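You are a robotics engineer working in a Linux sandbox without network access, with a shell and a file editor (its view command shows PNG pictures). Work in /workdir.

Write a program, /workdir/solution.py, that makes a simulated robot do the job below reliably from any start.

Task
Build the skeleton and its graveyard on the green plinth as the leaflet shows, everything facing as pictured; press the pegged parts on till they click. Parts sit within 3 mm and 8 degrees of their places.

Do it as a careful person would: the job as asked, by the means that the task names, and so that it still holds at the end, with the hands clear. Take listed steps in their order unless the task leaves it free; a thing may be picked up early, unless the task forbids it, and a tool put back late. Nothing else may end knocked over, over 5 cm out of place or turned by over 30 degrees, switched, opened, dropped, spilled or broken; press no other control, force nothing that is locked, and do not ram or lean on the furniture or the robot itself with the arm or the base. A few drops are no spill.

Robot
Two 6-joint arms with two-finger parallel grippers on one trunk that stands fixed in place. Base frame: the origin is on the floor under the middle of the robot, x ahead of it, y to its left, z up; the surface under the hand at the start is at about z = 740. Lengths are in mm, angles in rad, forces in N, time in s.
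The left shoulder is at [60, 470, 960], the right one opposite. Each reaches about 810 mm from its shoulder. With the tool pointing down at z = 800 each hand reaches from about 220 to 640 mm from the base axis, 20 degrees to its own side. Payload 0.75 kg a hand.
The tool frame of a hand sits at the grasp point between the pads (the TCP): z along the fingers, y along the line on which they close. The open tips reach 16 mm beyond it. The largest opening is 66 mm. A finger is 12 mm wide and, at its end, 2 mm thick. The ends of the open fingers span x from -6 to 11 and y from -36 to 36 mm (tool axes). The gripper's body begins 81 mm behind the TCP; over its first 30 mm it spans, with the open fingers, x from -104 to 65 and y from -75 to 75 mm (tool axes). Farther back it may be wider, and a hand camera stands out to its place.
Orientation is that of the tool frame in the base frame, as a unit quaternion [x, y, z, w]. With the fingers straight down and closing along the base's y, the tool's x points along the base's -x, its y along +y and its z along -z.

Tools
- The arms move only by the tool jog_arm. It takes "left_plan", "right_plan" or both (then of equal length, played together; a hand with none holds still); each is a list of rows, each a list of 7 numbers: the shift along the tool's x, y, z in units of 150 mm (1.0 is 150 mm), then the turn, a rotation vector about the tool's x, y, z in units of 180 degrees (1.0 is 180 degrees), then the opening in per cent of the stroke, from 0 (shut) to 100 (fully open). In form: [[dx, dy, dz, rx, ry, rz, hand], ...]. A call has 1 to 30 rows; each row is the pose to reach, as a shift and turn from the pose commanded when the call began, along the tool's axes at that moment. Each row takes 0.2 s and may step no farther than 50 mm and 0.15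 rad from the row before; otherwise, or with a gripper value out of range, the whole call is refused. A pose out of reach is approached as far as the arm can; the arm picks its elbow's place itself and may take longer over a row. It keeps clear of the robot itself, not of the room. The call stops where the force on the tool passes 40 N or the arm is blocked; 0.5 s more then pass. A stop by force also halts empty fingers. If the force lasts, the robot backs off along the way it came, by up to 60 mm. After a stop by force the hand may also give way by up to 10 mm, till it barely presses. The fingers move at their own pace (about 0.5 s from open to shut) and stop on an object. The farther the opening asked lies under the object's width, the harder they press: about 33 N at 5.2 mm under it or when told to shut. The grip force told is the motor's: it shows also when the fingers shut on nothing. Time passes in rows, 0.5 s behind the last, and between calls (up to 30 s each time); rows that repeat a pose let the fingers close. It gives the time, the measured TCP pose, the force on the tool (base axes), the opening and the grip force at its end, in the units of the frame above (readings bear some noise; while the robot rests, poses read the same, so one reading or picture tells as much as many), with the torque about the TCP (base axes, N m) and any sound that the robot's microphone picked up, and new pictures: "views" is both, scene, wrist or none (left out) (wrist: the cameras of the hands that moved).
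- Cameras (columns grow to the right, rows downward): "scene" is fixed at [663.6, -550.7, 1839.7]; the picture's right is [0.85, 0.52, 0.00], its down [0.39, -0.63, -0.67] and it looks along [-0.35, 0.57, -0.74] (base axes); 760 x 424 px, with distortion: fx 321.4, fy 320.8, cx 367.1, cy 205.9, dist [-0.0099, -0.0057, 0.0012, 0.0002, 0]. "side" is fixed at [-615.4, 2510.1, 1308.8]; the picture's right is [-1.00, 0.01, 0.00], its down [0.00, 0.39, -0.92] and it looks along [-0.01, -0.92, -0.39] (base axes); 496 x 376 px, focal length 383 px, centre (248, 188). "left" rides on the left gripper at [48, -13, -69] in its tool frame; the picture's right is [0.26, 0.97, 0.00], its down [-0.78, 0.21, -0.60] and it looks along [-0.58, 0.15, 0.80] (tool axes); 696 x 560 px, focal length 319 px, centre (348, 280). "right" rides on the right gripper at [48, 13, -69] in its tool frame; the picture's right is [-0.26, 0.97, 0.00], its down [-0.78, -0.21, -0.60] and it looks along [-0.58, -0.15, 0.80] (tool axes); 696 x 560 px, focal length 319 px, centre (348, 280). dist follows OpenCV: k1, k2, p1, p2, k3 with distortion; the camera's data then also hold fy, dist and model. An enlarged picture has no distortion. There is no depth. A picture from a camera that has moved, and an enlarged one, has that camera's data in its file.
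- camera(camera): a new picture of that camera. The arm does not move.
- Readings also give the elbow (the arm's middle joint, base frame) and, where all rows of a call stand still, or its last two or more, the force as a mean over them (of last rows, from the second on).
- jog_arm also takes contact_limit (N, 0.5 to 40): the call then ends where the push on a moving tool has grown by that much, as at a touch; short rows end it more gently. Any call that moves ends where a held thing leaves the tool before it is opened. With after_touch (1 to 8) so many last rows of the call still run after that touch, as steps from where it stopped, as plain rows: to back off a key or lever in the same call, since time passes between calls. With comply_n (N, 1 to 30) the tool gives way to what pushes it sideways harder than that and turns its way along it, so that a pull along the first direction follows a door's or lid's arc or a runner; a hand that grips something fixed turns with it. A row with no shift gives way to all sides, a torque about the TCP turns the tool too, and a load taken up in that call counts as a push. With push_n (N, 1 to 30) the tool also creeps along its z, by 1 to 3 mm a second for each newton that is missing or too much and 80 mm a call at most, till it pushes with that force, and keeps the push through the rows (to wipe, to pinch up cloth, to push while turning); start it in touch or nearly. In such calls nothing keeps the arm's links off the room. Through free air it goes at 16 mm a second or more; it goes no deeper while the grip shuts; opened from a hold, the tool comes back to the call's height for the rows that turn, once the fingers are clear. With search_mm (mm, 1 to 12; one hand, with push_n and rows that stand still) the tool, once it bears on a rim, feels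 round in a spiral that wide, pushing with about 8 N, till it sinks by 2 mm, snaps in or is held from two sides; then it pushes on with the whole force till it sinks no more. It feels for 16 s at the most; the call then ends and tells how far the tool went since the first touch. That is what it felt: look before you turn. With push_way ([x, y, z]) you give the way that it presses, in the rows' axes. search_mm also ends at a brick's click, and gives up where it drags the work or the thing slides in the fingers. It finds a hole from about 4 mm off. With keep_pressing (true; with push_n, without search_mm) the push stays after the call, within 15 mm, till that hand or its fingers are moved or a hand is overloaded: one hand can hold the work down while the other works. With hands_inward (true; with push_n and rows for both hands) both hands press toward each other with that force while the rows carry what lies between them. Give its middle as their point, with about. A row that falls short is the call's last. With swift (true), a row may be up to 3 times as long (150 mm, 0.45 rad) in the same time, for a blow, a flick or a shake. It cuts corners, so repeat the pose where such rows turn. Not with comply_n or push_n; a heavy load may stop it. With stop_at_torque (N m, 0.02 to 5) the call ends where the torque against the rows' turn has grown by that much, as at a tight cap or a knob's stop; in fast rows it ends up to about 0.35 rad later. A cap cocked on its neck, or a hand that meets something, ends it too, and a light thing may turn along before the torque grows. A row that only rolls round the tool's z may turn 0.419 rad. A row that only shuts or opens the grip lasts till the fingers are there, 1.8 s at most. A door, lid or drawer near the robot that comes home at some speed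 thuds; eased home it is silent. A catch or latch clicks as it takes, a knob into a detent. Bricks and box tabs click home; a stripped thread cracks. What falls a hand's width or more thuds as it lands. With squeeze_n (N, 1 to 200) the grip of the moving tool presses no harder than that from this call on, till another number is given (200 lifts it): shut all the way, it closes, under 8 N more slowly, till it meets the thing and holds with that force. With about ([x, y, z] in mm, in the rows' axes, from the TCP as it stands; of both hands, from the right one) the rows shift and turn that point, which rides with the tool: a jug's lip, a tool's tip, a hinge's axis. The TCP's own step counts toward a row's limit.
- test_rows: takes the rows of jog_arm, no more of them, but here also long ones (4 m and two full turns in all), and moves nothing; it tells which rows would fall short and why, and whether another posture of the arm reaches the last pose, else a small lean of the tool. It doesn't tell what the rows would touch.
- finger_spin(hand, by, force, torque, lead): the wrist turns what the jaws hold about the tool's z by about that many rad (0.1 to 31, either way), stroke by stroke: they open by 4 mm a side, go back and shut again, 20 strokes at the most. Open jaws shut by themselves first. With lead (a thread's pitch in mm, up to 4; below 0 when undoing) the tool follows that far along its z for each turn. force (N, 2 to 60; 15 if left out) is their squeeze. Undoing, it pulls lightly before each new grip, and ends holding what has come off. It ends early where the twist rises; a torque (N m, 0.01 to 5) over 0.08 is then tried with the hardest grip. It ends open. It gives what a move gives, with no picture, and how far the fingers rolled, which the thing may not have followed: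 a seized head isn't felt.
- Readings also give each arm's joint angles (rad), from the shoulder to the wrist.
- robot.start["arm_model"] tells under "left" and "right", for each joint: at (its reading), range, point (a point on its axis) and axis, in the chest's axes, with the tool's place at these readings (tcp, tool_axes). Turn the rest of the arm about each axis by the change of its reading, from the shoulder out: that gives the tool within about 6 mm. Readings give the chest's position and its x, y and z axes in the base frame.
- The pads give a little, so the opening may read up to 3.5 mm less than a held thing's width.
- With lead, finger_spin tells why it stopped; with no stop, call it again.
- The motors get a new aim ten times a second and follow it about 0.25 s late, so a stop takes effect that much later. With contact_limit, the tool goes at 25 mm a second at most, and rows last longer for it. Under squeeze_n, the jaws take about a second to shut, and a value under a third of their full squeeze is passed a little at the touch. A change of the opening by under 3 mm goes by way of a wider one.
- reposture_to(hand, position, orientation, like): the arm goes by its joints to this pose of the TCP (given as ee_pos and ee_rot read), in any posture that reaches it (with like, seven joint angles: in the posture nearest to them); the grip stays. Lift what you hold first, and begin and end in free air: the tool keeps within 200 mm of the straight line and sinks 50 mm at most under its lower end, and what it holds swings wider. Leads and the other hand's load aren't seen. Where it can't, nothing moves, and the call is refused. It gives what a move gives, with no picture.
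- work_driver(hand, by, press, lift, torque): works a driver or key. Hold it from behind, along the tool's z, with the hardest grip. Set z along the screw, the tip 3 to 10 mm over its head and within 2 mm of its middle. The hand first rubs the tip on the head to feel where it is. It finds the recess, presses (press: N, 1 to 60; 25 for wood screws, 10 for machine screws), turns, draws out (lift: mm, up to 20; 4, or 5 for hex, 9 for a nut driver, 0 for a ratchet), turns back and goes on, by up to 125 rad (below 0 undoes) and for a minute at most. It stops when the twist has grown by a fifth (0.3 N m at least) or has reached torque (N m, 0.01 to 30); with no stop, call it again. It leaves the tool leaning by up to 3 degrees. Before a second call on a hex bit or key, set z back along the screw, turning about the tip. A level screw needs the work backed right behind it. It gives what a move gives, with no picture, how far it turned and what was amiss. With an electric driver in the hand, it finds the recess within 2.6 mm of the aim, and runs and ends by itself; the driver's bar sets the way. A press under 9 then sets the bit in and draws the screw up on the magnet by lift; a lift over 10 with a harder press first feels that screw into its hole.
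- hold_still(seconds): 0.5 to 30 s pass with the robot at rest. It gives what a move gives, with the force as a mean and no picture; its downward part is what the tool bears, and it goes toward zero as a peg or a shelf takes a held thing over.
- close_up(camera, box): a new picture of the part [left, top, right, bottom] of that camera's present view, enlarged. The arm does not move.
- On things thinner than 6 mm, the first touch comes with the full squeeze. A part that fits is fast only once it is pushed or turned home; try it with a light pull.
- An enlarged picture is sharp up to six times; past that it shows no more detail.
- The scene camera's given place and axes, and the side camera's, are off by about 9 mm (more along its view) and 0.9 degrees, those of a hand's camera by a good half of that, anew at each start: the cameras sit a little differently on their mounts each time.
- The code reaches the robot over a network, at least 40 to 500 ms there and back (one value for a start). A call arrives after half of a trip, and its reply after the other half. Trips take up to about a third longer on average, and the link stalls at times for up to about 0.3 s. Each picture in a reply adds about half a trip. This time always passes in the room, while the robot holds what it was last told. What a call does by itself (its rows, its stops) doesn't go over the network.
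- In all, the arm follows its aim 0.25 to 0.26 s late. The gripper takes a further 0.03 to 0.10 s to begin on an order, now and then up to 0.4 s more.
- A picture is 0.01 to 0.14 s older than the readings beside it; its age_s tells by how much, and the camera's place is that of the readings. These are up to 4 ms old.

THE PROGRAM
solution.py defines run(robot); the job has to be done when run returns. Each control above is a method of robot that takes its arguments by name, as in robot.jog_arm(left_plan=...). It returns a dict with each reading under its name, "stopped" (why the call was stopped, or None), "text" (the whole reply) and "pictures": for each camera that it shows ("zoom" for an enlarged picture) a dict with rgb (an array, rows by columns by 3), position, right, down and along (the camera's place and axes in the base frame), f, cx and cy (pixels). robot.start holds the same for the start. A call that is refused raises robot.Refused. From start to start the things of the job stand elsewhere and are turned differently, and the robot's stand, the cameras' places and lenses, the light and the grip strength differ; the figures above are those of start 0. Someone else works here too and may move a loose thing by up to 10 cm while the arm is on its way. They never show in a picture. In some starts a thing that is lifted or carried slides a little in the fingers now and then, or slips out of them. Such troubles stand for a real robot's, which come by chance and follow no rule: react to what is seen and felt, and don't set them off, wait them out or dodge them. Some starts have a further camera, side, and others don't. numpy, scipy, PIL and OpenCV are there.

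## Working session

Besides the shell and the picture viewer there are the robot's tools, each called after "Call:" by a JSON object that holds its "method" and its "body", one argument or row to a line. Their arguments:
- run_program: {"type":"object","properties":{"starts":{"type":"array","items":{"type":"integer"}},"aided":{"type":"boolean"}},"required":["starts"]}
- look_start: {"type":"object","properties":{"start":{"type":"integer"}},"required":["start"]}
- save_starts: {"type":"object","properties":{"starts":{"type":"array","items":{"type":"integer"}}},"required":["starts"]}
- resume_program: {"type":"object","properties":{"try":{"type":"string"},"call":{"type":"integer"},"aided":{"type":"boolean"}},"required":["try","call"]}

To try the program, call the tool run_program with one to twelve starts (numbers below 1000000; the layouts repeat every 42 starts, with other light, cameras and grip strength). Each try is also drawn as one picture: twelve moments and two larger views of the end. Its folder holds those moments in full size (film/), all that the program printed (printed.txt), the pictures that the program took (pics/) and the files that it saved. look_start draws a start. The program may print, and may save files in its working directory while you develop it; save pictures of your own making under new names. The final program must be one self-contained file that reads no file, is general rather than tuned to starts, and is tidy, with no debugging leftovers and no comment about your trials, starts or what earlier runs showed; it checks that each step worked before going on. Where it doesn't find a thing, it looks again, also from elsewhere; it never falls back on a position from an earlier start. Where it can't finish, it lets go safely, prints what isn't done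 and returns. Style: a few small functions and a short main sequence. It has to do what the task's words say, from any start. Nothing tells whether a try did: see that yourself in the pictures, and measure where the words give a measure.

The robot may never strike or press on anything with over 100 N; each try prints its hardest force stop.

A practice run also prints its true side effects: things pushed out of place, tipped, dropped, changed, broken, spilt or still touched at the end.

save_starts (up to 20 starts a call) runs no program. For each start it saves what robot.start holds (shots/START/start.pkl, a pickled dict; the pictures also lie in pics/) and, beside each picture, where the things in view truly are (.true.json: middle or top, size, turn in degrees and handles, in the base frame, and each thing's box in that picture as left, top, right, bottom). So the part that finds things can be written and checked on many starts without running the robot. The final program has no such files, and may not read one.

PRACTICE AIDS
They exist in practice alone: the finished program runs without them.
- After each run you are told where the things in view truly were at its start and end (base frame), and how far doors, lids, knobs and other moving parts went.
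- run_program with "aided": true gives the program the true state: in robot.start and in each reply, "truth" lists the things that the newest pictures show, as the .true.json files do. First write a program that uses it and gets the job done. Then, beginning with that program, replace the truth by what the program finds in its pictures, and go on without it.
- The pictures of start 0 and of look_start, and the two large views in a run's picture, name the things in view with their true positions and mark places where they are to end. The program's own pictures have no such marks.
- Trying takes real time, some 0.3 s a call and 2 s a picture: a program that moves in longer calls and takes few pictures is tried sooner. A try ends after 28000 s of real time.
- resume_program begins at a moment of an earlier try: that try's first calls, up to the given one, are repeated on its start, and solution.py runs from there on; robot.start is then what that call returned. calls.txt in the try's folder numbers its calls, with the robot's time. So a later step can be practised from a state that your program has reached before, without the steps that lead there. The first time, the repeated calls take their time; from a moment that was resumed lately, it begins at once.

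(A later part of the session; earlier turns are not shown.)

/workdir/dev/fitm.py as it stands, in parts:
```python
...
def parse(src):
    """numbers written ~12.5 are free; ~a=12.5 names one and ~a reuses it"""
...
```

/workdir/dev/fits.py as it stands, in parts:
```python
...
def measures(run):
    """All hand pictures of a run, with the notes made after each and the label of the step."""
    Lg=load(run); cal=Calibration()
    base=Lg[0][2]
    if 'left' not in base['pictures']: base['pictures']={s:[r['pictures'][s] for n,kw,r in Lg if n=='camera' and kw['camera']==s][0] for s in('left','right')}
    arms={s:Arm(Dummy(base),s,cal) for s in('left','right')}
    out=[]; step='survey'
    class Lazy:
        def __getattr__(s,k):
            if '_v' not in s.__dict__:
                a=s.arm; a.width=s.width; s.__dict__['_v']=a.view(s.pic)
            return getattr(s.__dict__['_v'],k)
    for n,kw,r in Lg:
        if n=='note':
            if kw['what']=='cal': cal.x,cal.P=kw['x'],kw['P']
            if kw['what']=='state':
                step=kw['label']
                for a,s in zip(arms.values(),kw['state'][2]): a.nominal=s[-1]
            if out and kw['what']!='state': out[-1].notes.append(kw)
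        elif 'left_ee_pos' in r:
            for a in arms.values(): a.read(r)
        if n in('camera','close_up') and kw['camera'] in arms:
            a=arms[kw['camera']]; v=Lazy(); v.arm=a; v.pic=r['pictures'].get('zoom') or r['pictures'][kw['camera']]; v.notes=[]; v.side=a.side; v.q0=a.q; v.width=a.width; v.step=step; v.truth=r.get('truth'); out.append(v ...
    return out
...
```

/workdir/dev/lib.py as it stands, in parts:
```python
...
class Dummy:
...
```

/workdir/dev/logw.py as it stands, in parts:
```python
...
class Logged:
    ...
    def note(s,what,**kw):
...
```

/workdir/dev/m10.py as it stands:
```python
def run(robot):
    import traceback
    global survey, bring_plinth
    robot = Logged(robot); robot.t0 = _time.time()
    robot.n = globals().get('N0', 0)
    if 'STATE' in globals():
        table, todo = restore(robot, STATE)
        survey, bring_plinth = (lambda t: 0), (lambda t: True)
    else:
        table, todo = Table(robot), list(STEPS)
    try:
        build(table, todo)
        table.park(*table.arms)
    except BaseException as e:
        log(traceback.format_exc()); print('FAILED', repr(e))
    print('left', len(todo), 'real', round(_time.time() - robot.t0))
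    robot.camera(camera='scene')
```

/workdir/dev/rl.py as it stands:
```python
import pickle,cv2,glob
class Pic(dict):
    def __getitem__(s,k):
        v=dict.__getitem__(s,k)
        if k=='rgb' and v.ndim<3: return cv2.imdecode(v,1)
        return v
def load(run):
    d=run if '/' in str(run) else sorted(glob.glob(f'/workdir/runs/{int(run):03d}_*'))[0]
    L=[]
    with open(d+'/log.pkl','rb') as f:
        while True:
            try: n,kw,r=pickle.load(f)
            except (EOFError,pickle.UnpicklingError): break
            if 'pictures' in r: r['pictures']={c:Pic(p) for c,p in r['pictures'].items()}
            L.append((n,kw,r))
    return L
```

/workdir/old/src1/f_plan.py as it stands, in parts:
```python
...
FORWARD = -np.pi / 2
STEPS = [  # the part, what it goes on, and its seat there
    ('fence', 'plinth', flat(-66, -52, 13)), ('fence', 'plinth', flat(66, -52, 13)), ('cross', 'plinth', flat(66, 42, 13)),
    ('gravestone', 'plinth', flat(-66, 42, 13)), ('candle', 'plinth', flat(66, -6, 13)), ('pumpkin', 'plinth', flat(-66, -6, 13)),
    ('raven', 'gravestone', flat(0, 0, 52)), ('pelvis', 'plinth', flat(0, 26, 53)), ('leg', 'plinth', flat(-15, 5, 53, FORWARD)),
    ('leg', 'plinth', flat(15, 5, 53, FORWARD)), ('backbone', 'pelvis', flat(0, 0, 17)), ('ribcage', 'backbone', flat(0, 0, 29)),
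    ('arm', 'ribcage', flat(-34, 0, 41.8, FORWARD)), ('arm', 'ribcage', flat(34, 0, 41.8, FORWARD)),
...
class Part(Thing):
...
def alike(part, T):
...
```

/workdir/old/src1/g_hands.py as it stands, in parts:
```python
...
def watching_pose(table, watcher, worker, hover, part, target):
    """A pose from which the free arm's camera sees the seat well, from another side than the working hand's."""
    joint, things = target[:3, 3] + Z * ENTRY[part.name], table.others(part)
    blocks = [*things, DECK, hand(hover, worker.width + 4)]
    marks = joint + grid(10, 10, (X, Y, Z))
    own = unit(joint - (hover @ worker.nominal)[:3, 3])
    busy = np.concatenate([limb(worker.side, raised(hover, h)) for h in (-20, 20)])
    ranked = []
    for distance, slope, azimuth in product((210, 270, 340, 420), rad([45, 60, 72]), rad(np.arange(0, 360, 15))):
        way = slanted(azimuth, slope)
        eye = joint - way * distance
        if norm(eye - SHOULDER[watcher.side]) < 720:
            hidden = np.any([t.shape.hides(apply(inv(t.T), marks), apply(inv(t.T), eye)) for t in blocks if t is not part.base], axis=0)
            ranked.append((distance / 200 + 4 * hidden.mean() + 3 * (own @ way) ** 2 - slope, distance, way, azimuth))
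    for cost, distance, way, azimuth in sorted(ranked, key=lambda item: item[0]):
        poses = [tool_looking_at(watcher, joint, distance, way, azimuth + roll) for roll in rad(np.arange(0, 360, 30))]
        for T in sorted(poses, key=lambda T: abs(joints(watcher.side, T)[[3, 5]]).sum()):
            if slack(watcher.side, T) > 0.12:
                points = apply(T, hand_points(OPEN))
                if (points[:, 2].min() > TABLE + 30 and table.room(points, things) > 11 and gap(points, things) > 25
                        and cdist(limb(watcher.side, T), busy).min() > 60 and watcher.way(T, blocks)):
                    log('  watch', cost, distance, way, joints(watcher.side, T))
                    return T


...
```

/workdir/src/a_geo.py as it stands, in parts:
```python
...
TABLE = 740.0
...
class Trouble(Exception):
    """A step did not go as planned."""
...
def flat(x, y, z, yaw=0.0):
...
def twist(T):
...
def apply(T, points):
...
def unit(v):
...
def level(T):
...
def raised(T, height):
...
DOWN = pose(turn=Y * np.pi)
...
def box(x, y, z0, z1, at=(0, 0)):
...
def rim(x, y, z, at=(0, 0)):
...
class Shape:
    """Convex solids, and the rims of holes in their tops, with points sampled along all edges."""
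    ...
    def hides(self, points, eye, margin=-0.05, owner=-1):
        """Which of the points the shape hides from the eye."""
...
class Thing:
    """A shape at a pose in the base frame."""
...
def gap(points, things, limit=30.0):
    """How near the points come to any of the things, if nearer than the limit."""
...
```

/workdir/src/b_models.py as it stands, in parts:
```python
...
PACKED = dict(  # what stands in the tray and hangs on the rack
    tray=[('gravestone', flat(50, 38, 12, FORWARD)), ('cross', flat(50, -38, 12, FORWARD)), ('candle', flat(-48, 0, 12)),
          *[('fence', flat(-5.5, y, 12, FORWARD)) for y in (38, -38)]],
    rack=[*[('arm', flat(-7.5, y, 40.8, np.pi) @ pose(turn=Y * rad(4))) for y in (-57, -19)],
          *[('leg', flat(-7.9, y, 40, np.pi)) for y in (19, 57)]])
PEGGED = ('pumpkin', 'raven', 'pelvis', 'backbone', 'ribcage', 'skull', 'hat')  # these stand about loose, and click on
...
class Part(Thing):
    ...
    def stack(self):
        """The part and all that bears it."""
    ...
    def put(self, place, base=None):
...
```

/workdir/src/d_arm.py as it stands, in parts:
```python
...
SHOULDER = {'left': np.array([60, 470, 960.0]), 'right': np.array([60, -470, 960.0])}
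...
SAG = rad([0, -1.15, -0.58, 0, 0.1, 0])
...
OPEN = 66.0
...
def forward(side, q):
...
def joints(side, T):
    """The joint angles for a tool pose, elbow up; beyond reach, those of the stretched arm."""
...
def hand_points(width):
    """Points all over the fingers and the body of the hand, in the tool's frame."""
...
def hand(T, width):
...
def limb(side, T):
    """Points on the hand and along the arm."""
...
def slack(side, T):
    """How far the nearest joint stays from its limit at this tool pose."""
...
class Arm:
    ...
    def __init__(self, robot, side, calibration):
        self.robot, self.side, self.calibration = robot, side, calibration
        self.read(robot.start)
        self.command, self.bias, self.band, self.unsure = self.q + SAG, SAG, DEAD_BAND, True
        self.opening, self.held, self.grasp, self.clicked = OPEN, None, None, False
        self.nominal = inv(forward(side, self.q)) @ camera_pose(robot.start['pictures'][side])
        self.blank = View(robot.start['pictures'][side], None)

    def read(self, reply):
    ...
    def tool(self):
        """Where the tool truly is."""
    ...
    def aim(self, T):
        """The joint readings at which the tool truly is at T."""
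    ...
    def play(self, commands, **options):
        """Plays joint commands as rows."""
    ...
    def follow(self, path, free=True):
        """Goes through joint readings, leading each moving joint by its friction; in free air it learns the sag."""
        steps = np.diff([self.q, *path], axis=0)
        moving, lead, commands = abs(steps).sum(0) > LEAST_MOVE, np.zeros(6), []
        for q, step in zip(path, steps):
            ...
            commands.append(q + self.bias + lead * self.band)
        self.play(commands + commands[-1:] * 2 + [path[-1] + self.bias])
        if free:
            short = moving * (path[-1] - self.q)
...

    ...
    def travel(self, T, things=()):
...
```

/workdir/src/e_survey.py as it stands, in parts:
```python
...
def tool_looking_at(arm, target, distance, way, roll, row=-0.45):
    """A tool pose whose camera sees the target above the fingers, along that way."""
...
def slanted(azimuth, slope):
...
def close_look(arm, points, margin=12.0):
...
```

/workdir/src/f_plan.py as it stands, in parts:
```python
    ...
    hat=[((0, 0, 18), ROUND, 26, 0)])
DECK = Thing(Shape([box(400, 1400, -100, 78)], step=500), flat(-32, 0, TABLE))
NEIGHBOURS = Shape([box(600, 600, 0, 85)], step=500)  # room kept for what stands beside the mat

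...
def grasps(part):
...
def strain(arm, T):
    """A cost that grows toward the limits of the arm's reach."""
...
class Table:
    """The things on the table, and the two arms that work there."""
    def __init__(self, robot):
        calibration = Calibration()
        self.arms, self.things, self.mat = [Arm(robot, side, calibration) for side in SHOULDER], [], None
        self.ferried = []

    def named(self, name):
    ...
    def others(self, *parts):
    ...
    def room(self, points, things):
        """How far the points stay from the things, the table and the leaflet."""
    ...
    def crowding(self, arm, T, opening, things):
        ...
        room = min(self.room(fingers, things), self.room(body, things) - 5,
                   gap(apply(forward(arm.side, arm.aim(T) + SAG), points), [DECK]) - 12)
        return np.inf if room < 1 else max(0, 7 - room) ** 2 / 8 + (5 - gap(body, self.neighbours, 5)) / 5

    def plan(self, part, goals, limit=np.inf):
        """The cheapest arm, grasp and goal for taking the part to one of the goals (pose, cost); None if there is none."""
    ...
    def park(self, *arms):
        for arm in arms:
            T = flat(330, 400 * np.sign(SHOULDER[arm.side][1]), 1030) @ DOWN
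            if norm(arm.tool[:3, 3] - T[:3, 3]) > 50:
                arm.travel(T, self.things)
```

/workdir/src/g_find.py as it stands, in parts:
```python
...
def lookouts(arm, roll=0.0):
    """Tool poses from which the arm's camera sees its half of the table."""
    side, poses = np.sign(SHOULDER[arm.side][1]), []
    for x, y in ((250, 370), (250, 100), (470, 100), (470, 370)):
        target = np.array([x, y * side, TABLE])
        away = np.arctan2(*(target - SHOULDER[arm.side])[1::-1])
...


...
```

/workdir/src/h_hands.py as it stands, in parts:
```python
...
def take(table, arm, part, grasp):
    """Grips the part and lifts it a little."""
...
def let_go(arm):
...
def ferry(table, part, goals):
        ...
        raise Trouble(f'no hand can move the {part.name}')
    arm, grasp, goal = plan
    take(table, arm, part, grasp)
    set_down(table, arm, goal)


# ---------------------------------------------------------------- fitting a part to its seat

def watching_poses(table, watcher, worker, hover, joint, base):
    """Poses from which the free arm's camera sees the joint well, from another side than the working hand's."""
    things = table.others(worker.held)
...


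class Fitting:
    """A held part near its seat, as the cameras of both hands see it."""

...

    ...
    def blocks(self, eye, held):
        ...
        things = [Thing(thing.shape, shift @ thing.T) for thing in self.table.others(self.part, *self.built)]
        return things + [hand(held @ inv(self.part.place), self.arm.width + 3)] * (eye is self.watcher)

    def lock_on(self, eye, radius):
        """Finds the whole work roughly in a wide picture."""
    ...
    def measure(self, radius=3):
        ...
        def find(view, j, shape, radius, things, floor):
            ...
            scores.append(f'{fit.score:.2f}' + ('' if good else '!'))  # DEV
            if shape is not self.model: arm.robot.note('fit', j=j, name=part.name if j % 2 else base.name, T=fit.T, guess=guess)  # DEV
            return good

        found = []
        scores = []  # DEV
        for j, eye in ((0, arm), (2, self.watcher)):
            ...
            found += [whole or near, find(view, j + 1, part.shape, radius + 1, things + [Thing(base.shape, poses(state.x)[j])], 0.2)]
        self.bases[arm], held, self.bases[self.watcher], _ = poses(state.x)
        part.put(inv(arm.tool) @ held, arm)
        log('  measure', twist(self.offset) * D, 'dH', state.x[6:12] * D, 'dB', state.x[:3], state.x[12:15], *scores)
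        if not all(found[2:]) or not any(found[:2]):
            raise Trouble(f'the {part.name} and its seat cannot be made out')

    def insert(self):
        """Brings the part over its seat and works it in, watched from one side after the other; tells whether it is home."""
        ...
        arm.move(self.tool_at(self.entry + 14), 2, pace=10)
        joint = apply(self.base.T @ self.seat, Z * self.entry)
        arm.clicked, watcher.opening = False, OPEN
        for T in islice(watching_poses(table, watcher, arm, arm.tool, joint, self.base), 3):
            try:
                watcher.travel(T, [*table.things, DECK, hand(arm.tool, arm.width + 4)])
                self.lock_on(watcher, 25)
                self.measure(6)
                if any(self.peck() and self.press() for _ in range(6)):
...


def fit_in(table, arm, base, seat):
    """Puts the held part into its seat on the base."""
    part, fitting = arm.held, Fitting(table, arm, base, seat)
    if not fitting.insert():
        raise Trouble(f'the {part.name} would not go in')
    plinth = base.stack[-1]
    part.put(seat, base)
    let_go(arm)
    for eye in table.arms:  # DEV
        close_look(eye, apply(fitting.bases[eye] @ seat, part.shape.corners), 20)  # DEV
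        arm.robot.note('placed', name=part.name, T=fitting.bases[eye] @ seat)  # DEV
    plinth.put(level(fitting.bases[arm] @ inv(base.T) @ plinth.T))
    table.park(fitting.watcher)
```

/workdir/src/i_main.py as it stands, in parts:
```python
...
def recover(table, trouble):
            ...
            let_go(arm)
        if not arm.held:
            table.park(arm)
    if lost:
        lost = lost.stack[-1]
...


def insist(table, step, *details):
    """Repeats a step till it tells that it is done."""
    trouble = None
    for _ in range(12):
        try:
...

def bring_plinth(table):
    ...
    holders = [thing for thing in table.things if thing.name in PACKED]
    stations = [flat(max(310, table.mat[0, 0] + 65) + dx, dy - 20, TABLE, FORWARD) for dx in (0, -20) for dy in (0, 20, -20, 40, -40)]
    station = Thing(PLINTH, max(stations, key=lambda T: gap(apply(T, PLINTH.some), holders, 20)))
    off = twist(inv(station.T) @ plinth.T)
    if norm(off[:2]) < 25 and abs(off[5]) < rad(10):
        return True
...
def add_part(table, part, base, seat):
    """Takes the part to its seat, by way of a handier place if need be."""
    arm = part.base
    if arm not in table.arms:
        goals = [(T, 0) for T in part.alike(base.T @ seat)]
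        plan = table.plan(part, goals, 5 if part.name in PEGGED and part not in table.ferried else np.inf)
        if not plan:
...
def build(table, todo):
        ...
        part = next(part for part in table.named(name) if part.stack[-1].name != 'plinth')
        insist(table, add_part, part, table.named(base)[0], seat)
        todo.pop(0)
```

```bash
cd /workdir; python - <<'P'
def sub(p,a,b,n=1):
    s=open(p).read(); assert s.count(a)>=1,(p,a); open(p,'w').write(s.replace(a,b))
H='src/h_hands.py'
sub('src/d_arm.py','''        self.play(commands + commands[-1:] * 2 + [path[-1] + self.bias])
''','''        self.play([np.where(moving, q, self.command) for q in commands + commands[-1:] * 2 + [path[-1] + self.bias]])
''')
sub('src/f_plan.py','''        for arm in arms:
            T = flat(330, 400 * np.sign(SHOULDER[arm.side][1]), 1030) @ DOWN
            if norm(arm.tool[:3, 3] - T[:3, 3]) > 50:
                arm.travel(T, self.things)
''','''        """Takes the hands aside, first one that has a free way."""
        away = [arm for arm in arms if norm(arm.tool[:3, 3] - arm.home[:3, 3]) > 50]
        for arm in sorted(away, key=lambda arm: len(away) > 1 and not arm.way(arm.home, self.things)):
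            arm.travel(arm.home, self.things)
''')
sub('src/d_arm.py','''        self.read(robot.start)
''','''        self.outward = np.sign(SHOULDER[side][1])
        self.home = flat(330, 400 * self.outward, 1030) @ DOWN
        self.read(robot.start)
''')
sub('src/g_find.py','''    side, poses = np.sign(SHOULDER[arm.side][1]), []
''','''    poses = []
''')
sub('src/g_find.py','y * side','y * arm.outward')
sub('src/f_plan.py','''DECK = Thing(Shape([box(400, 1400, -100, 78)], step=500), flat(-32, 0, TABLE))
''','''DECK = Thing(Shape([box(400, 1400, -100, 100)], step=500), flat(-32, 0, TABLE))
''')
sub('src/f_plan.py','''gap(apply(forward(arm.side, arm.aim(T) + SAG), points), [DECK]) - 12)''','''gap(apply(forward(arm.side, arm.aim(T) + SAG), points) + Z * 22, [DECK]) - 12)''')
s=open(H).read()
a=s.index('def watching_poses'); b=s.index('class Fitting')
s=s[:a]+'''def watching_poses(table, watcher, worker, seat, entry):
    """Poses from which the free arm's camera sees the seat well, from another side than the working hand's."""
    things, hover, joint = table.others(worker.held) + [DECK], worker.tool, apply(seat, Z * entry)
    blocks = [*things, hand(hover, worker.width + 4)]
    marks = apply(seat, np.r_[box(16, 16, 2, entry + 2), rim(16, 16, entry + 12)])
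    own = unit(joint - (hover @ worker.nominal)[:3, 3])
    busy = np.concatenate([limb(worker.side, raised(hover, h)) for h in (-20, 20)])
    ranked = []
    for distance, slope, azimuth in product((210, 270, 340, 420), rad([45, 60, 72]), rad(np.arange(0, 360, 15))):
        way = slanted(azimuth, slope)
        eye = joint - way * distance
        if norm(eye - SHOULDER[watcher.side]) < 720 and way[1] * watcher.outward < 0.1 and gap(eye[None], [DECK], 40) > 39:
            hidden = np.any([t.shape.hides(apply(inv(t.T), marks), apply(inv(t.T), eye)) for t in blocks], axis=0)
            hidden = hidden.mean() + DECK.shape.hides(apply(inv(DECK.T), marks - Z * 45), apply(inv(DECK.T), eye)).mean() / 3
            tried = sum(way @ other > 0.93 for other in table.tried)
            ranked.append((distance / 200 + 4 * hidden + 3 * (own @ way) ** 2 - slope + 2 * tried, distance, way, azimuth))
    for cost, distance, way, azimuth in sorted(ranked, key=lambda item: item[0]):
        poses = [tool_looking_at(watcher, joint, distance, way, azimuth + roll) for roll in rad(np.arange(0, 360, 30))]
        for T in sorted(poses, key=lambda T: abs(joints(watcher.side, T)[[3, 5]]).sum()):
            points = apply(T, hand_points(OPEN))
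            if (slack(watcher.side, T) > 0.12 and points[:, 2].min() > TABLE + 30 and table.room(points, [DECK, *table.neighbours]) > 11
                    and gap(points, things[:-1]) > 25 and cdist(limb(watcher.side, T), busy).min() > 60 and watcher.way(T, blocks, 12)):
                log('  watch', cost, distance, way, joints(watcher.side, T))
                table.tried.append(way)
                return T
    raise Trouble('no hand can watch the seat')


'''.replace('def watching_poses','def watching_pose').replace('"""Poses from','"""A pose from')+s[b:]
a=s.index('        found = []\n'); b=s.index('        self.bases[arm], held, self.bases[self.watcher], _ = poses')
s=s[:a]+'''        def around(j, shape, k):
            """All that may hide a thing from the camera that poses j and j + 1 are for."""
            now = poses(state.x)
            built = [Thing(thing.shape, now[j] @ inv(base.T) @ thing.T) for thing in self.built if k and thing.shape is not shape]
            return blocks[j] + built + [Thing(part.shape, now[j + 1])] * (shape is not part.shape)

        views, blocks, found = {}, {}, {}
        scores = []  # DEV
        for j, eye in ((0, arm), (2, self.watcher)):
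            T, held = poses(state.x)[j:j + 2]
            near = apply(T @ self.seat, box(70, 70, -25, 0))
            views[j], blocks[j] = close_look(eye, np.r_[apply(held, part.shape.corners), near], 6), self.blocks(eye, held)
            views[j].n = arm.robot.n  # DEV
            found[j] = find(views[j], j, self.model, radius, around(j, self.model, 0), 1)
            found[j] |= find(views[j], j, base.shape, 1.5, around(j, base.shape, 1), 0.2)
        for j, reach in ((2, radius + 2), (0, 2)):
            found[j + 1] = find(views[j], j + 1, part.shape, reach, around(j, part.shape, 1), 0.2)
'''+s[b:]
s=s.replace("if not all(found[2:]) or not any(found[:2]):","if not (found[2] and found[3] and (found[0] or found[1])):")
s=s.replace("name=part.name if j % 2 else base.name, T=fit.T, guess=guess)","name=part.name if j % 2 else base.name, T=fit.T, guess=guess, back=int(j < 2 and 2 in views))")
s=s.replace("            views[j].n = arm.robot.n  # DEV\n","")
s=s.replace("        return things + [hand(held @ inv(self.part.place), self.arm.width + 3)] * (eye is self.watcher)","        return things + [DECK, hand(held @ inv(self.part.place), self.arm.width + 3)] * (eye is self.watcher)")
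a=s.index("        joint = apply(self.base.T @ self.seat, Z * self.entry)"); b=s.index("                self.lock_on(watcher, 25)")
s=s[:a]+'''        arm.clicked, watcher.opening = False, OPEN
        for _ in range(2):
            T = watching_pose(table, watcher, arm, self.base.T @ self.seat, self.entry)
            try:
                watcher.travel(T, [*table.things, hand(arm.tool, arm.width + 4)])
'''+s[b:]
a=s.index("def fit_in(")
s=s[:a]+'''def fit_in(table, arm, base, seat):
    """Puts the held part into its seat on the base."""
    part, plinth = arm.held, base.stack[-1]
    seats = [inv(base.T) @ T for T in part.alike(base.T @ seat)]
    fitting = Fitting(table, arm, base, min(seats, key=lambda T: norm(twist(inv(arm.goal) @ base.T @ T)[3:])))
    if not fitting.insert():
        raise Trouble(f'the {part.name} would not go in')
    part.put(seat, base)
    plinth.put(level(fitting.bases[arm] @ inv(base.T) @ plinth.T))
    let_go(arm)
    for eye in table.arms:  # DEV
        close_look(eye, apply(fitting.bases[eye] @ seat, part.shape.corners), 20)  # DEV
        arm.robot.note('placed', name=part.name, T=fitting.bases[eye] @ seat)  # DEV
'''
open(H,'w').write(s)
sub('src/f_plan.py',"self.ferried = []","self.ferried, self.tried = [], []")
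M='src/i_main.py'
sub(M,'''    arm = part.base
    if arm not in table.arms:''','''    arm = part.base
    if part.base is base:
        return True
    if arm not in table.arms:''')
sub(M,'''        arm, grasp, goal = plan
        take(table, arm, part, grasp)
        arm.seat = inv(base.T) @ goal
    fit_in(table, arm, base, arm.seat)
''','''        arm, grasp, arm.goal = plan
        take(table, arm, part, grasp)
    fit_in(table, arm, base, seat)
''')
sub(M,'''        insist(table, add_part, part''','''        table.tried.clear()
        insist(table, add_part, part''')
sub(M,'''        if not arm.held:
            table.park(arm)
''','''    table.park(*table.arms)
''')
sub(M,"for _ in range(12):","for _ in range(8):")
sub('dev/fits.py',"if out and kw['what']!='state': out[-1].notes.append(kw)","if out and kw['what']!='state': out[-1-kw.get('back',0)].notes.append(kw)")
P
cat > dev/t27.py <<'P'
from lib import *
import pickle
st=pickle.load(open('/workdir/shots/0/start.pkl','rb'))
log=lambda *a:0
table=Table(Dummy(st)); table.park=lambda *a:0
for a in table.arms: a.way=lambda *a,**k:True
import re
costs=[]
def log(*a):
    if a[0]=='  plan': costs.append(f'{a[1][:3]}{a[2][0]}{a[4]:.1f}/{a[6]}')
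for sy in (-30,-10,10):
 for dx,dy in ((0,0),(50,150),(100,50),(0,-100),(50,-100)):
    table.mat=np.array([[192+dx,-388+dy],[548+dx,198+dy]])
    plinth=Part('plinth',flat(max(310,257+dx),sy,TABLE,FORWARD)); table.things=[plinth]
    for n,T in (('tray',flat(436+dx,-298+dy,TABLE)),('rack',flat(498+dx,112+dy,TABLE))):
        h=Part(n,T); table.things+=[h]+[Part(m,p,h) for m,p in PACKED[n]]
    costs.clear()
    for n,b,seat in STEPS:
        base=table.named(b)[0]
        if n in PEGGED:
            part=Part(n,flat(330,200 if sy>-100 else -200,TABLE)); table.things.append(part)
            if n in('skull','hat'):
                c=min((g.cost+strain(a,T@g.T),g.tilt) for a in table.arms for g in grasps(part) for T in part.alike(base.T@seat)); costs.append(f'{n[:3]}{c[0]:.1f}/{c[1]}')
        else:
            part=next(p for p in table.named(n) if p.stack[-1].name!='plinth')
            if not table.plan(part,[(T,0) for T in part.alike(base.T@seat)]): costs.append(n+'-NONE')
        part.put(seat,base)
    print(sy,(dx,dy),*costs)
P
cd dev; time python t27.py
```

```text
  plan fence right cost 0.0 tilt 0 w 6 from [ 430.5 -260. ] goal [258.    36.     1.57]
  plan fence right cost 0.0 tilt 0 w 6 from [ 430.5 -336. ] goal [258.   -96.    -1.57]
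  plan cross right cost 0.0 tilt 0 w 8 from [ 486. -336.] goal [352.   -96.    -1.57]
  plan gravestone right cost 0.62 tilt 5 w 8 from [ 486. -260.] goal [352.    36.    -1.57]
  plan candle right cost 0.0 tilt 0 w 12 from [ 388. -298.] goal [304.   -96.    -1.57]
  plan leg left cost 3.42 tilt 0 w 8 from [490.1 131. ] goal [315.   -15.    -3.14]
  plan leg left cost 3.56 tilt 0 w 8 from [490.1 169. ] goal [315.   -45.    -3.14]
  plan arm left cost 4.44 tilt 5 w 8 from [490.5  55. ] goal [336.     4.    -3.14]
  plan arm left cost 9.62 tilt -25 w 8 from [490.5  93. ] goal [336.   -64.    -3.14]
-30 (0, 0) sku0.0/0 hat0.0/0
  plan fence right cost 0.0 tilt 0 w 6 from [ 480.5 -110. ] goal [258.    36.     1.57]
  plan fence right cost 0.0 tilt 0 w 6 from [ 480.5 -186. ] goal [258.   -96.    -1.57]
  plan cross right cost 0.0 tilt 0 w 8 from [ 536. -186.] goal [352.   -96.    -1.57]
  plan gravestone right cost 1.36 tilt 10 w 8 from [ 536. -110.] goal [352.    36.    -1.57]
  plan candle right cost 0.0 tilt 0 w 12 from [ 438. -148.] goal [304.   -96.    -1.57]
  plan leg left cost 3.59 tilt 0 w 8 from [540.1 281. ] goal [315.   -15.    -3.14]
  plan leg left cost 4.57 tilt 0 w 8 from [540.1 319. ] goal [315.   -45.    -3.14]
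  plan arm left cost 3.43 tilt 0 w 8 from [540.5 205. ] goal [336.     4.    -3.14]
  plan arm left cost 9.45 tilt 20 w 8 from [540.5 243. ] goal [336.   -64.    -3.14]
-30 (50, 150) sku0.0/0 hat0.0/0
  plan fence right cost 0.0 tilt 0 w 6 from [ 530.5 -210. ] goal [305.    36.    -1.57]
  plan fence right cost 0.0 tilt 0 w 6 from [ 530.5 -286. ] goal [305.   -96.    -1.57]
  plan cross right cost 0.0 tilt 0 w 8 from [ 586. -286.] goal [399.   -96.    -1.57]
  plan gravestone right cost 1.74 tilt 10 w 8 from [ 586. -210.] goal [399.    36.    -1.57]
  plan candle right cost 0.0 tilt 0 w 12 from [ 488. -248.] goal [351.   -96.    -1.57]
  plan leg left cost 6.23 tilt 10 w 8 from [590.1 181. ] goal [362.   -15.    -3.14]
  plan leg left cost 6.85 tilt 5 w 8 from [590.1 219. ] goal [362.   -45.    -3.14]
  plan arm left cost 8.06 tilt 20 w 8 from [590.5 105. ] goal [383.     4.    -3.14]
  plan arm left cost 11.35 tilt -40 w 8 from [590.5 143. ] goal [383.   -64.    -3.14]
-30 (100, 50) sku0.0/0 hat0.6/-5
  plan fence right cost 0.0 tilt 0 w 6 from [ 430.5 -360. ] goal [258.    36.     1.57]
  plan fence right cost 0.0 tilt 0 w 6 from [ 430.5 -436. ] goal [258.   -96.    -1.57]
  plan cross right cost 0.0 tilt 0 w 8 from [ 486. -436.] goal [352.   -96.    -1.57]
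  plan gravestone right cost 0.62 tilt 5 w 8 from [ 486. -360.] goal [352.    36.    -1.57]
  plan candle right cost 0.0 tilt 0 w 12 from [ 388. -398.] goal [304.   -96.    -1.57]
  plan leg left cost 7.81 tilt 15 w 8 from [490.1  31. ] goal [315.   -15.    -3.14]
  plan leg left cost 4.85 tilt 5 w 8 from [490.1  69. ] goal [315.   -45.    -3.14]
  plan arm right cost 5.21 tilt 5 w 8 from [490.5 -45. ] goal [336.     4.    -3.14]
  plan arm right cost 8.57 tilt -20 w 8 from [490.5  -7. ] goal [336.   -64.    -3.14]
-30 (0, -100) sku0.0/0 hat0.0/0
  plan fence right cost 0.0 tilt 0 w 6 from [ 480.5 -360. ] goal [258.    36.     1.57]
  plan fence right cost 0.0 tilt 0 w 6 from [ 480.5 -436. ] goal [258.   -96.    -1.57]
  plan cross right cost 0.0 tilt 0 w 8 from [ 536. -436.] goal [352.   -96.    -1.57]
  plan gravestone right cost 0.62 tilt 5 w 8 from [ 536. -360.] goal [352.    36.    -1.57]
  plan candle right cost 0.0 tilt 0 w 12 from [ 438. -398.] goal [304.   -96.    -1.57]
  plan leg left cost 10.85 tilt 30 w 8 from [540.1  31. ] goal [315.   -15.    -3.14]
  plan leg left cost 8.68 tilt -20 w 8 from [540.1  69. ] goal [315.   -45.    -3.14]
  plan arm right cost 8.54 tilt 20 w 8 from [540.5 -45. ] goal [336.     4.    -3.14]
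  plan arm right cost 11.31 tilt -40 w 8 from [540.5  -7. ] goal [336.   -64.    -3.14]
-30 (50, -100) sku0.0/0 hat0.0/0
  plan fence right cost 0.0 tilt 0 w 6 from [ 430.5 -260. ] goal [258.    56.     1.57]
  plan fence right cost 0.0 tilt 0 w 6 from [ 430.5 -336. ] goal [258.   -76.    -1.57]
  plan cross right cost 0.0 tilt 0 w 8 from [ 486. -336.] goal [352.   -76.    -1.57]
  plan gravestone right cost 1.25 tilt 10 w 8 from [ 486. -260.] goal [352.    56.    -1.57]
  plan candle right cost 0.0 tilt 0 w 12 from [ 388. -298.] goal [304.   -76.    -1.57]
  plan leg left cost 3.42 tilt 0 w 8 from [490.1 131. ] goal [315.     5.    -3.14]
  plan leg left cost 3.42 tilt 0 w 8 from [490.1 169. ] goal [315.   -25.    -3.14]
  plan arm left cost 4.44 tilt 5 w 8 from [490.5  55. ] goal [336.    24.    -3.14]
  plan arm left cost 6.7 tilt 5 w 8 from [490.5  93. ] goal [336.   -44.    -3.14]
-10 (0, 0) sku0.0/0 hat0.0/0
  plan fence right cost 0.0 tilt 0 w 6 from [ 480.5 -110. ] goal [258.    56.     1.57]
  plan fence right cost 0.0 tilt 0 w 6 from [ 480.5 -186. ] goal [258.   -76.    -1.57]
  plan cross right cost 0.0 tilt 0 w 8 from [ 536. -186.] goal [352.   -76.    -1.57]
  plan gravestone right cost 1.36 tilt 10 w 8 from [ 536. -110.] goal [352.    56.    -1.57]
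  plan candle right cost 0.0 tilt 0 w 12 from [ 438. -148.] goal [304.   -76.    -1.57]
  plan leg left cost 3.59 tilt 0 w 8 from [540.1 281. ] goal [315.     5.    -3.14]
  plan leg left cost 4.44 tilt 0 w 8 from [540.1 319. ] goal [315.   -25.    -3.14]
  plan arm left cost 3.43 tilt 0 w 8 from [540.5 205. ] goal [336.    24.    -3.14]
  plan arm left cost 6.7 tilt 5 w 8 from [540.5 243. ] goal [336.   -44.    -3.14]
-10 (50, 150) sku0.0/0 hat0.0/0
  plan fence right cost 0.5 tilt 0 w 6 from [ 530.5 -210. ] goal [305.    56.    -1.57]
  plan fence right cost 0.0 tilt 0 w 6 from [ 530.5 -286. ] goal [305.   -76.    -1.57]
  plan cross right cost 0.0 tilt 0 w 8 from [ 586. -286.] goal [399.   -76.    -1.57]
  plan gravestone right cost 2.5 tilt 20 w 8 from [ 586. -210.] goal [399.    56.    -1.57]
  plan candle right cost 0.0 tilt 0 w 12 from [ 488. -248.] goal [351.   -76.    -1.57]
  plan leg left cost 6.23 tilt 10 w 8 from [590.1 181. ] goal [362.     5.    -3.14]
  plan leg left cost 4.83 tilt -5 w 8 from [590.1 219. ] goal [362.   -25.    -3.14]
  plan arm left cost 8.06 tilt 20 w 8 from [590.5 105. ] goal [383.    24.    -3.14]
  plan arm left cost 9.26 tilt 25 w 8 from [590.5 143. ] goal [383.   -44.    -3.14]
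-10 (100, 50) sku0.9/5 hat1.2/-10
  plan fence right cost 0.0 tilt 0 w 6 from [ 430.5 -360. ] goal [258.    56.     1.57]
  plan fence right cost 0.0 tilt 0 w 6 from [ 430.5 -436. ] goal [258.   -76.    -1.57]
  plan cross right cost 0.0 tilt 0 w 8 from [ 486. -436.] goal [352.   -76.    -1.57]
  plan gravestone right cost 1.25 tilt 10 w 8 from [ 486. -360.] goal [352.    56.    -1.57]
  plan candle right cost 0.0 tilt 0 w 12 from [ 388. -398.] goal [304.   -76.    -1.57]
  plan leg left cost 7.81 tilt 15 w 8 from [490.1  31. ] goal [315.     5.    -3.14]
  plan leg left cost 4.85 tilt 5 w 8 from [490.1  69. ] goal [315.   -25.    -3.14]
  plan arm right cost 5.21 tilt 5 w 8 from [490.5 -45. ] goal [336.    24.    -3.14]
  plan arm right cost 8.57 tilt -20 w 8 from [490.5  -7. ] goal [336.   -44.    -3.14]
-10 (0, -100) sku0.0/0 hat0.0/0
  plan fence right cost 0.0 tilt 0 w 6 from [ 480.5 -360. ] goal [258.    56.     1.57]
  plan fence right cost 0.0 tilt 0 w 6 from [ 480.5 -436. ] goal [258.   -76.    -1.57]
  plan cross right cost 0.0 tilt 0 w 8 from [ 536. -436.] goal [352.   -76.    -1.57]
  plan gravestone right cost 1.25 tilt 10 w 8 from [ 536. -360.] goal [352.    56.    -1.57]
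  plan candle right cost 0.0 tilt 0 w 12 from [ 438. -398.] goal [304.   -76.    -1.57]
  plan leg left cost 10.85 tilt 30 w 8 from [540.1  31. ] goal [315.     5.    -3.14]
  plan leg left cost 8.68 tilt -20 w 8 from [540.1  69. ] goal [315.   -25.    -3.14]
  plan arm right cost 8.54 tilt 20 w 8 from [540.5 -45. ] goal [336.    24.    -3.14]
  plan arm right cost 11.31 tilt -40 w 8 from [540.5  -7. ] goal [336.   -44.    -3.14]
-10 (50, -100) sku0.0/0 hat0.0/0
  plan fence right cost 0.56 tilt 0 w 6 from [ 430.5 -260. ] goal [258.    76.    -1.57]
  plan fence right cost 0.0 tilt 0 w 6 from [ 430.5 -336. ] goal [258.   -56.    -1.57]
  plan cross right cost 0.0 tilt 0 w 8 from [ 486. -336.] goal [352.   -56.    -1.57]
  plan gravestone right cost 1.88 tilt 15 w 8 from [ 486. -260.] goal [352.    76.    -1.57]
  plan candle right cost 0.0 tilt 0 w 12 from [ 388. -298.] goal [304.   -56.    -1.57]
  plan leg left cost 3.42 tilt 0 w 8 from [490.1 131. ] goal [315.    25.    -3.14]
  plan leg left cost 3.42 tilt 0 w 8 from [490.1 169. ] goal [315.    -5.    -3.14]
  plan arm left cost 4.44 tilt 5 w 8 from [490.5  55. ] goal [336.    44.    -3.14]
  plan arm left cost 4.35 tilt 0 w 8 from [490.5  93. ] goal [336.   -24.    -3.14]
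10 (0, 0) sku0.0/0 hat0.0/0
  plan fence right cost 0.56 tilt 0 w 6 from [ 480.5 -110. ] goal [258.    76.    -1.57]
  plan fence right cost 0.0 tilt 0 w 6 from [ 480.5 -186. ] goal [258.   -56.    -1.57]
  plan cross right cost 0.0 tilt 0 w 8 from [ 536. -186.] goal [352.   -56.    -1.57]
  plan gravestone right cost 1.88 tilt 15 w 8 from [ 536. -110.] goal [352.    76.    -1.57]
  plan candle right cost 0.0 tilt 0 w 12 from [ 438. -148.] goal [304.   -56.    -1.57]
  plan leg left cost 3.59 tilt 0 w 8 from [540.1 281. ] goal [315.    25.    -3.14]
  plan leg left cost 4.44 tilt 0 w 8 from [540.1 319. ] goal [315.    -5.    -3.14]
  plan arm left cost 3.43 tilt 0 w 8 from [540.5 205. ] goal [336.    44.    -3.14]
  plan arm left cost 4.35 tilt 0 w 8 from [540.5 243. ] goal [336.   -24.    -3.14]
10 (50, 150) sku0.0/0 hat0.0/0
  plan fence right cost 1.25 tilt -10 w 6 from [ 530.5 -210. ] goal [305.    76.     1.57]
  plan fence right cost 0.0 tilt 0 w 6 from [ 530.5 -286. ] goal [305.   -56.    -1.57]
  plan cross right cost 0.0 tilt 0 w 8 from [ 586. -286.] goal [399.   -56.    -1.57]
  plan gravestone right cost 3.12 tilt -25 w 8 from [ 586. -210.] goal [399.    76.    -1.57]
  plan candle right cost 0.0 tilt 0 w 12 from [ 488. -248.] goal [351.   -56.    -1.57]
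  plan leg left cost 6.23 tilt 10 w 8 from [590.1 181. ] goal [362.    25.    -3.14]
  plan leg left cost 4.78 tilt 0 w 8 from [590.1 219. ] goal [362.    -5.    -3.14]
  plan arm left cost 8.06 tilt 20 w 8 from [590.5 105. ] goal [383.    44.    -3.14]
  plan arm left cost 7.18 tilt 15 w 8 from [590.5 143. ] goal [383.   -24.    -3.14]
10 (100, 50) sku0.9/5 hat1.2/-10
  plan fence right cost 0.56 tilt 0 w 6 from [ 430.5 -360. ] goal [258.    76.    -1.57]
  plan fence right cost 0.0 tilt 0 w 6 from [ 430.5 -436. ] goal [258.   -56.    -1.57]
  plan cross right cost 0.0 tilt 0 w 8 from [ 486. -436.] goal [352.   -56.    -1.57]
  plan gravestone right cost 1.88 tilt 15 w 8 from [ 486. -360.] goal [352.    76.    -1.57]
  plan candle right cost 0.0 tilt 0 w 12 from [ 388. -398.] goal [304.   -56.    -1.57]
  plan leg left cost 7.81 tilt 15 w 8 from [490.1  31. ] goal [315.    25.    -3.14]
  plan leg left cost 4.85 tilt 5 w 8 from [490.1  69. ] goal [315.    -5.    -3.14]
  plan arm right cost 6.73 tilt 10 w 8 from [490.5 -45. ] goal [336.    44.    -3.14]
  plan arm right cost 8.43 tilt 20 w 8 from [490.5  -7. ] goal [336.   -24.    -3.14]
10 (0, -100) sku0.0/0 hat0.0/0
  plan fence right cost 0.56 tilt 0 w 6 from [ 480.5 -360. ] goal [258.    76.    -1.57]
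  plan fence right cost 0.0 tilt 0 w 6 from [ 480.5 -436. ] goal [258.   -56.    -1.57]
  plan cross right cost 0.0 tilt 0 w 8 from [ 536. -436.] goal [352.   -56.    -1.57]
  plan gravestone right cost 1.88 tilt 15 w 8 from [ 536. -360.] goal [352.    76.    -1.57]
  plan candle right cost 0.0 tilt 0 w 12 from [ 438. -398.] goal [304.   -56.    -1.57]
  plan leg left cost 10.85 tilt 30 w 8 from [540.1  31. ] goal [315.    25.    -3.14]
  plan leg left cost 8.68 tilt -20 w 8 from [540.1  69. ] goal [315.    -5.    -3.14]
  plan arm right cost 8.54 tilt 20 w 8 from [540.5 -45. ] goal [336.    44.    -3.14]
  plan arm right cost 11.31 tilt -40 w 8 from [540.5  -7. ] goal [336.   -24.    -3.14]
10 (50, -100) sku0.0/0 hat0.0/0
real	0m18.129s
user	0m18.248s
sys	0m0.080s
```

```bash
cd /workdir; sed -i 's/dx, dy - 20, TABLE, FORWARD)/dx, dy, TABLE, FORWARD)/' src/i_main.py; sed -i 's/if norm(off\[:2\]) < 25 and abs(off\[5\]) < rad(10):/if norm(off[:2]) < 20 and abs(off[5]) < rad(8):/' src/i_main.py; dev/build.sh dev/m10.py; cat > dev/lint.py <<'P'
import ast,sys,builtins
t=ast.parse(open('/workdir/solution.py').read())
defined=set(dir(builtins))|{'STATE'}
for n in ast.walk(t):
    if isinstance(n,ast.Name) and isinstance(n.ctx,ast.Store): defined.add(n.id)
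    elif isinstance(n,(ast.FunctionDef,ast.ClassDef)): defined.add(n.name)
    elif isinstance(n,ast.arg): defined.add(n.arg)
    elif isinstance(n,ast.alias): defined.add((n.asname or n.name).split('.')[0])
    elif isinstance(n,ast.ExceptHandler) and n.name: defined.add(n.name)
used={n.id for n in ast.walk(t) if isinstance(n,ast.Name) and isinstance(n.ctx,ast.Load)}
attrs={n.attr for n in ast.walk(t) if isinstance(n,ast.Attribute)}
print('undefined',used-defined)
print('unused',{n.name for n in ast.walk(t) if isinstance(n,(ast.FunctionDef,ast.ClassDef)) and n.name not in used|attrs and n.name[0]!='_'}|{(n.asname or n.name) for n in ast.walk(t) if isinstance(n,ast.alias) and (n.asname or n.name) not in used})
P
python dev/lint.py; nproc; free -g | head -2; df -h /workdir | tail -1; du -sh runs/033_start4; sed -n '/def measure(self/,/def insert/p' src/h_hands.py | sed -n '18,42p'
```

```text
1682 solution.py
undefined set()
unused {'run', 'true_pose', 'islice'}
2
               total        used        free      shared  buff/cache   available
Mem:               3           0           3           0           0           3
/dev/vda        252G  4.6G   77G   6% /
258M	runs/033_start4
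            if shape is not self.model: arm.robot.note('fit', j=j, name=part.name if j % 2 else base.name, T=fit.T, guess=guess, back=int(j < 2 and 2 in views))  # DEV
            return good

        def around(j, shape, k):
            """All that may hide a thing from the camera that poses j and j + 1 are for."""
            now = poses(state.x)
            built = [Thing(thing.shape, now[j] @ inv(base.T) @ thing.T) for thing in self.built if k and thing.shape is not shape]
            return blocks[j] + built + [Thing(part.shape, now[j + 1])] * (shape is not part.shape)

        views, blocks, found = {}, {}, {}
        scores = []  # DEV
        for j, eye in ((0, arm), (2, self.watcher)):
            T, held = poses(state.x)[j:j + 2]
            near = apply(T @ self.seat, box(70, 70, -25, 0))
            views[j], blocks[j] = close_look(eye, np.r_[apply(held, part.shape.corners), near], 6), self.blocks(eye, held)
            found[j] = find(views[j], j, self.model, radius, around(j, self.model, 0), 1)
            found[j] |= find(views[j], j, base.shape, 1.5, around(j, base.shape, 1), 0.2)
        for j, reach in ((2, radius + 2), (0, 2)):
            found[j + 1] = find(views[j], j + 1, part.shape, reach, around(j, part.shape, 1), 0.2)
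        self.bases[arm], held, self.bases[self.watcher], _ = poses(state.x)
        part.put(inv(arm.tool) @ held, arm)
        log('  measure', twist(self.offset) * D, 'dH', state.x[6:12] * D, 'dB', state.x[:3], state.x[12:15], *scores)
        if not (found[2] and found[3] and (found[0] or found[1])):
            raise Trouble(f'the {part.name} and its seat cannot be made out')
```

```bash
cd /workdir; ls src dev; wc -l src/*.py solution.py; cat dev/m10.py; cat dev/build.sh; df -h /workdir | tail -1
```

```text
dev:
again.py
base.py
build.sh
bundle.py
cal0.pkl
common.py
f1.py
f2.py
f3.py
f4.py
f5.py
f6.py
f7.py
fit2.py
fitm.py
fits.py
gather.py
lay.py
lib.py
lint.py
logw.py
m1.py
m10.py
m2.py
m3.py
m4.py
m5.py
m6.py
m7.py
m8.py
m9.py
mont.py
ov.py
parts.py
parts0.pkl
parts1.pkl
rect.py
rl.py
show.py
t1.py
t10.py
t11.py
t12.py
t13.py
t14.py
t15.py
t16.py
t17.py
t18.py
t19.py
t2.py
t20.py
t21.py
t22.py
t23.py
t24.py
t25.py
t26.py
t27.py
t3.py
t4.py
t5.py
t6.py
t7.py
t8.py
t9.py
v1.py
vis.py

src:
a_geo.py
b_models.py
c_vision.py
d_arm.py
e_survey.py
f_plan.py
g_find.py
h_hands.py
i_main.py
y_dev.py
   230 src/a_geo.py
    95 src/b_models.py
   156 src/c_vision.py
   327 src/d_arm.py
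    99 src/e_survey.py
   132 src/f_plan.py
   154 src/g_find.py
   325 src/h_hands.py
    88 src/i_main.py
    14 src/y_dev.py
  1682 solution.py
  3302 total

def run(robot):
    import traceback
    global survey, bring_plinth
    robot = Logged(robot); robot.t0 = _time.time()
    robot.n = globals().get('N0', 0)
    if 'STATE' in globals():
        table, todo = restore(robot, STATE)
        survey, bring_plinth = (lambda t: 0), (lambda t: True)
    else:
        table, todo = Table(robot), list(STEPS)
    try:
        build(table, todo)
        table.park(*table.arms)
    except BaseException as e:
        log(traceback.format_exc()); print('FAILED', repr(e))
    print('left', len(todo), 'real', round(_time.time() - robot.t0))
    robot.camera(camera='scene')
#!/bin/bash
# usage: build.sh main.py [run label]
cd /workdir; cat src/[a-y]_*.py dev/logw.py dev/common.py $1 > solution.py
if [ -n "$2" ]; then (cd dev; python - $2 $3 <<'P' >> ../solution.py
import sys,pickle,base64
from rl import load
st=[kw for n,kw,r in load(sys.argv[1]) if n=='note' and kw['what']=='state' and (kw['label']==sys.argv[2] or str(kw['n'])==sys.argv[2])][-1]
print('resume at call',st['n'],file=sys.stderr)
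print("N0=%d"%st["n"])
print("import base64\nSTATE=_pk.loads(base64.b64decode(%r))"%base64.b64encode(pickle.dumps(st['state'])))
P
); fi
python -m py_compile solution.py && rm -rf __pycache__ && wc -l solution.py
/dev/vda        252G  4.6G   77G   6% /
```

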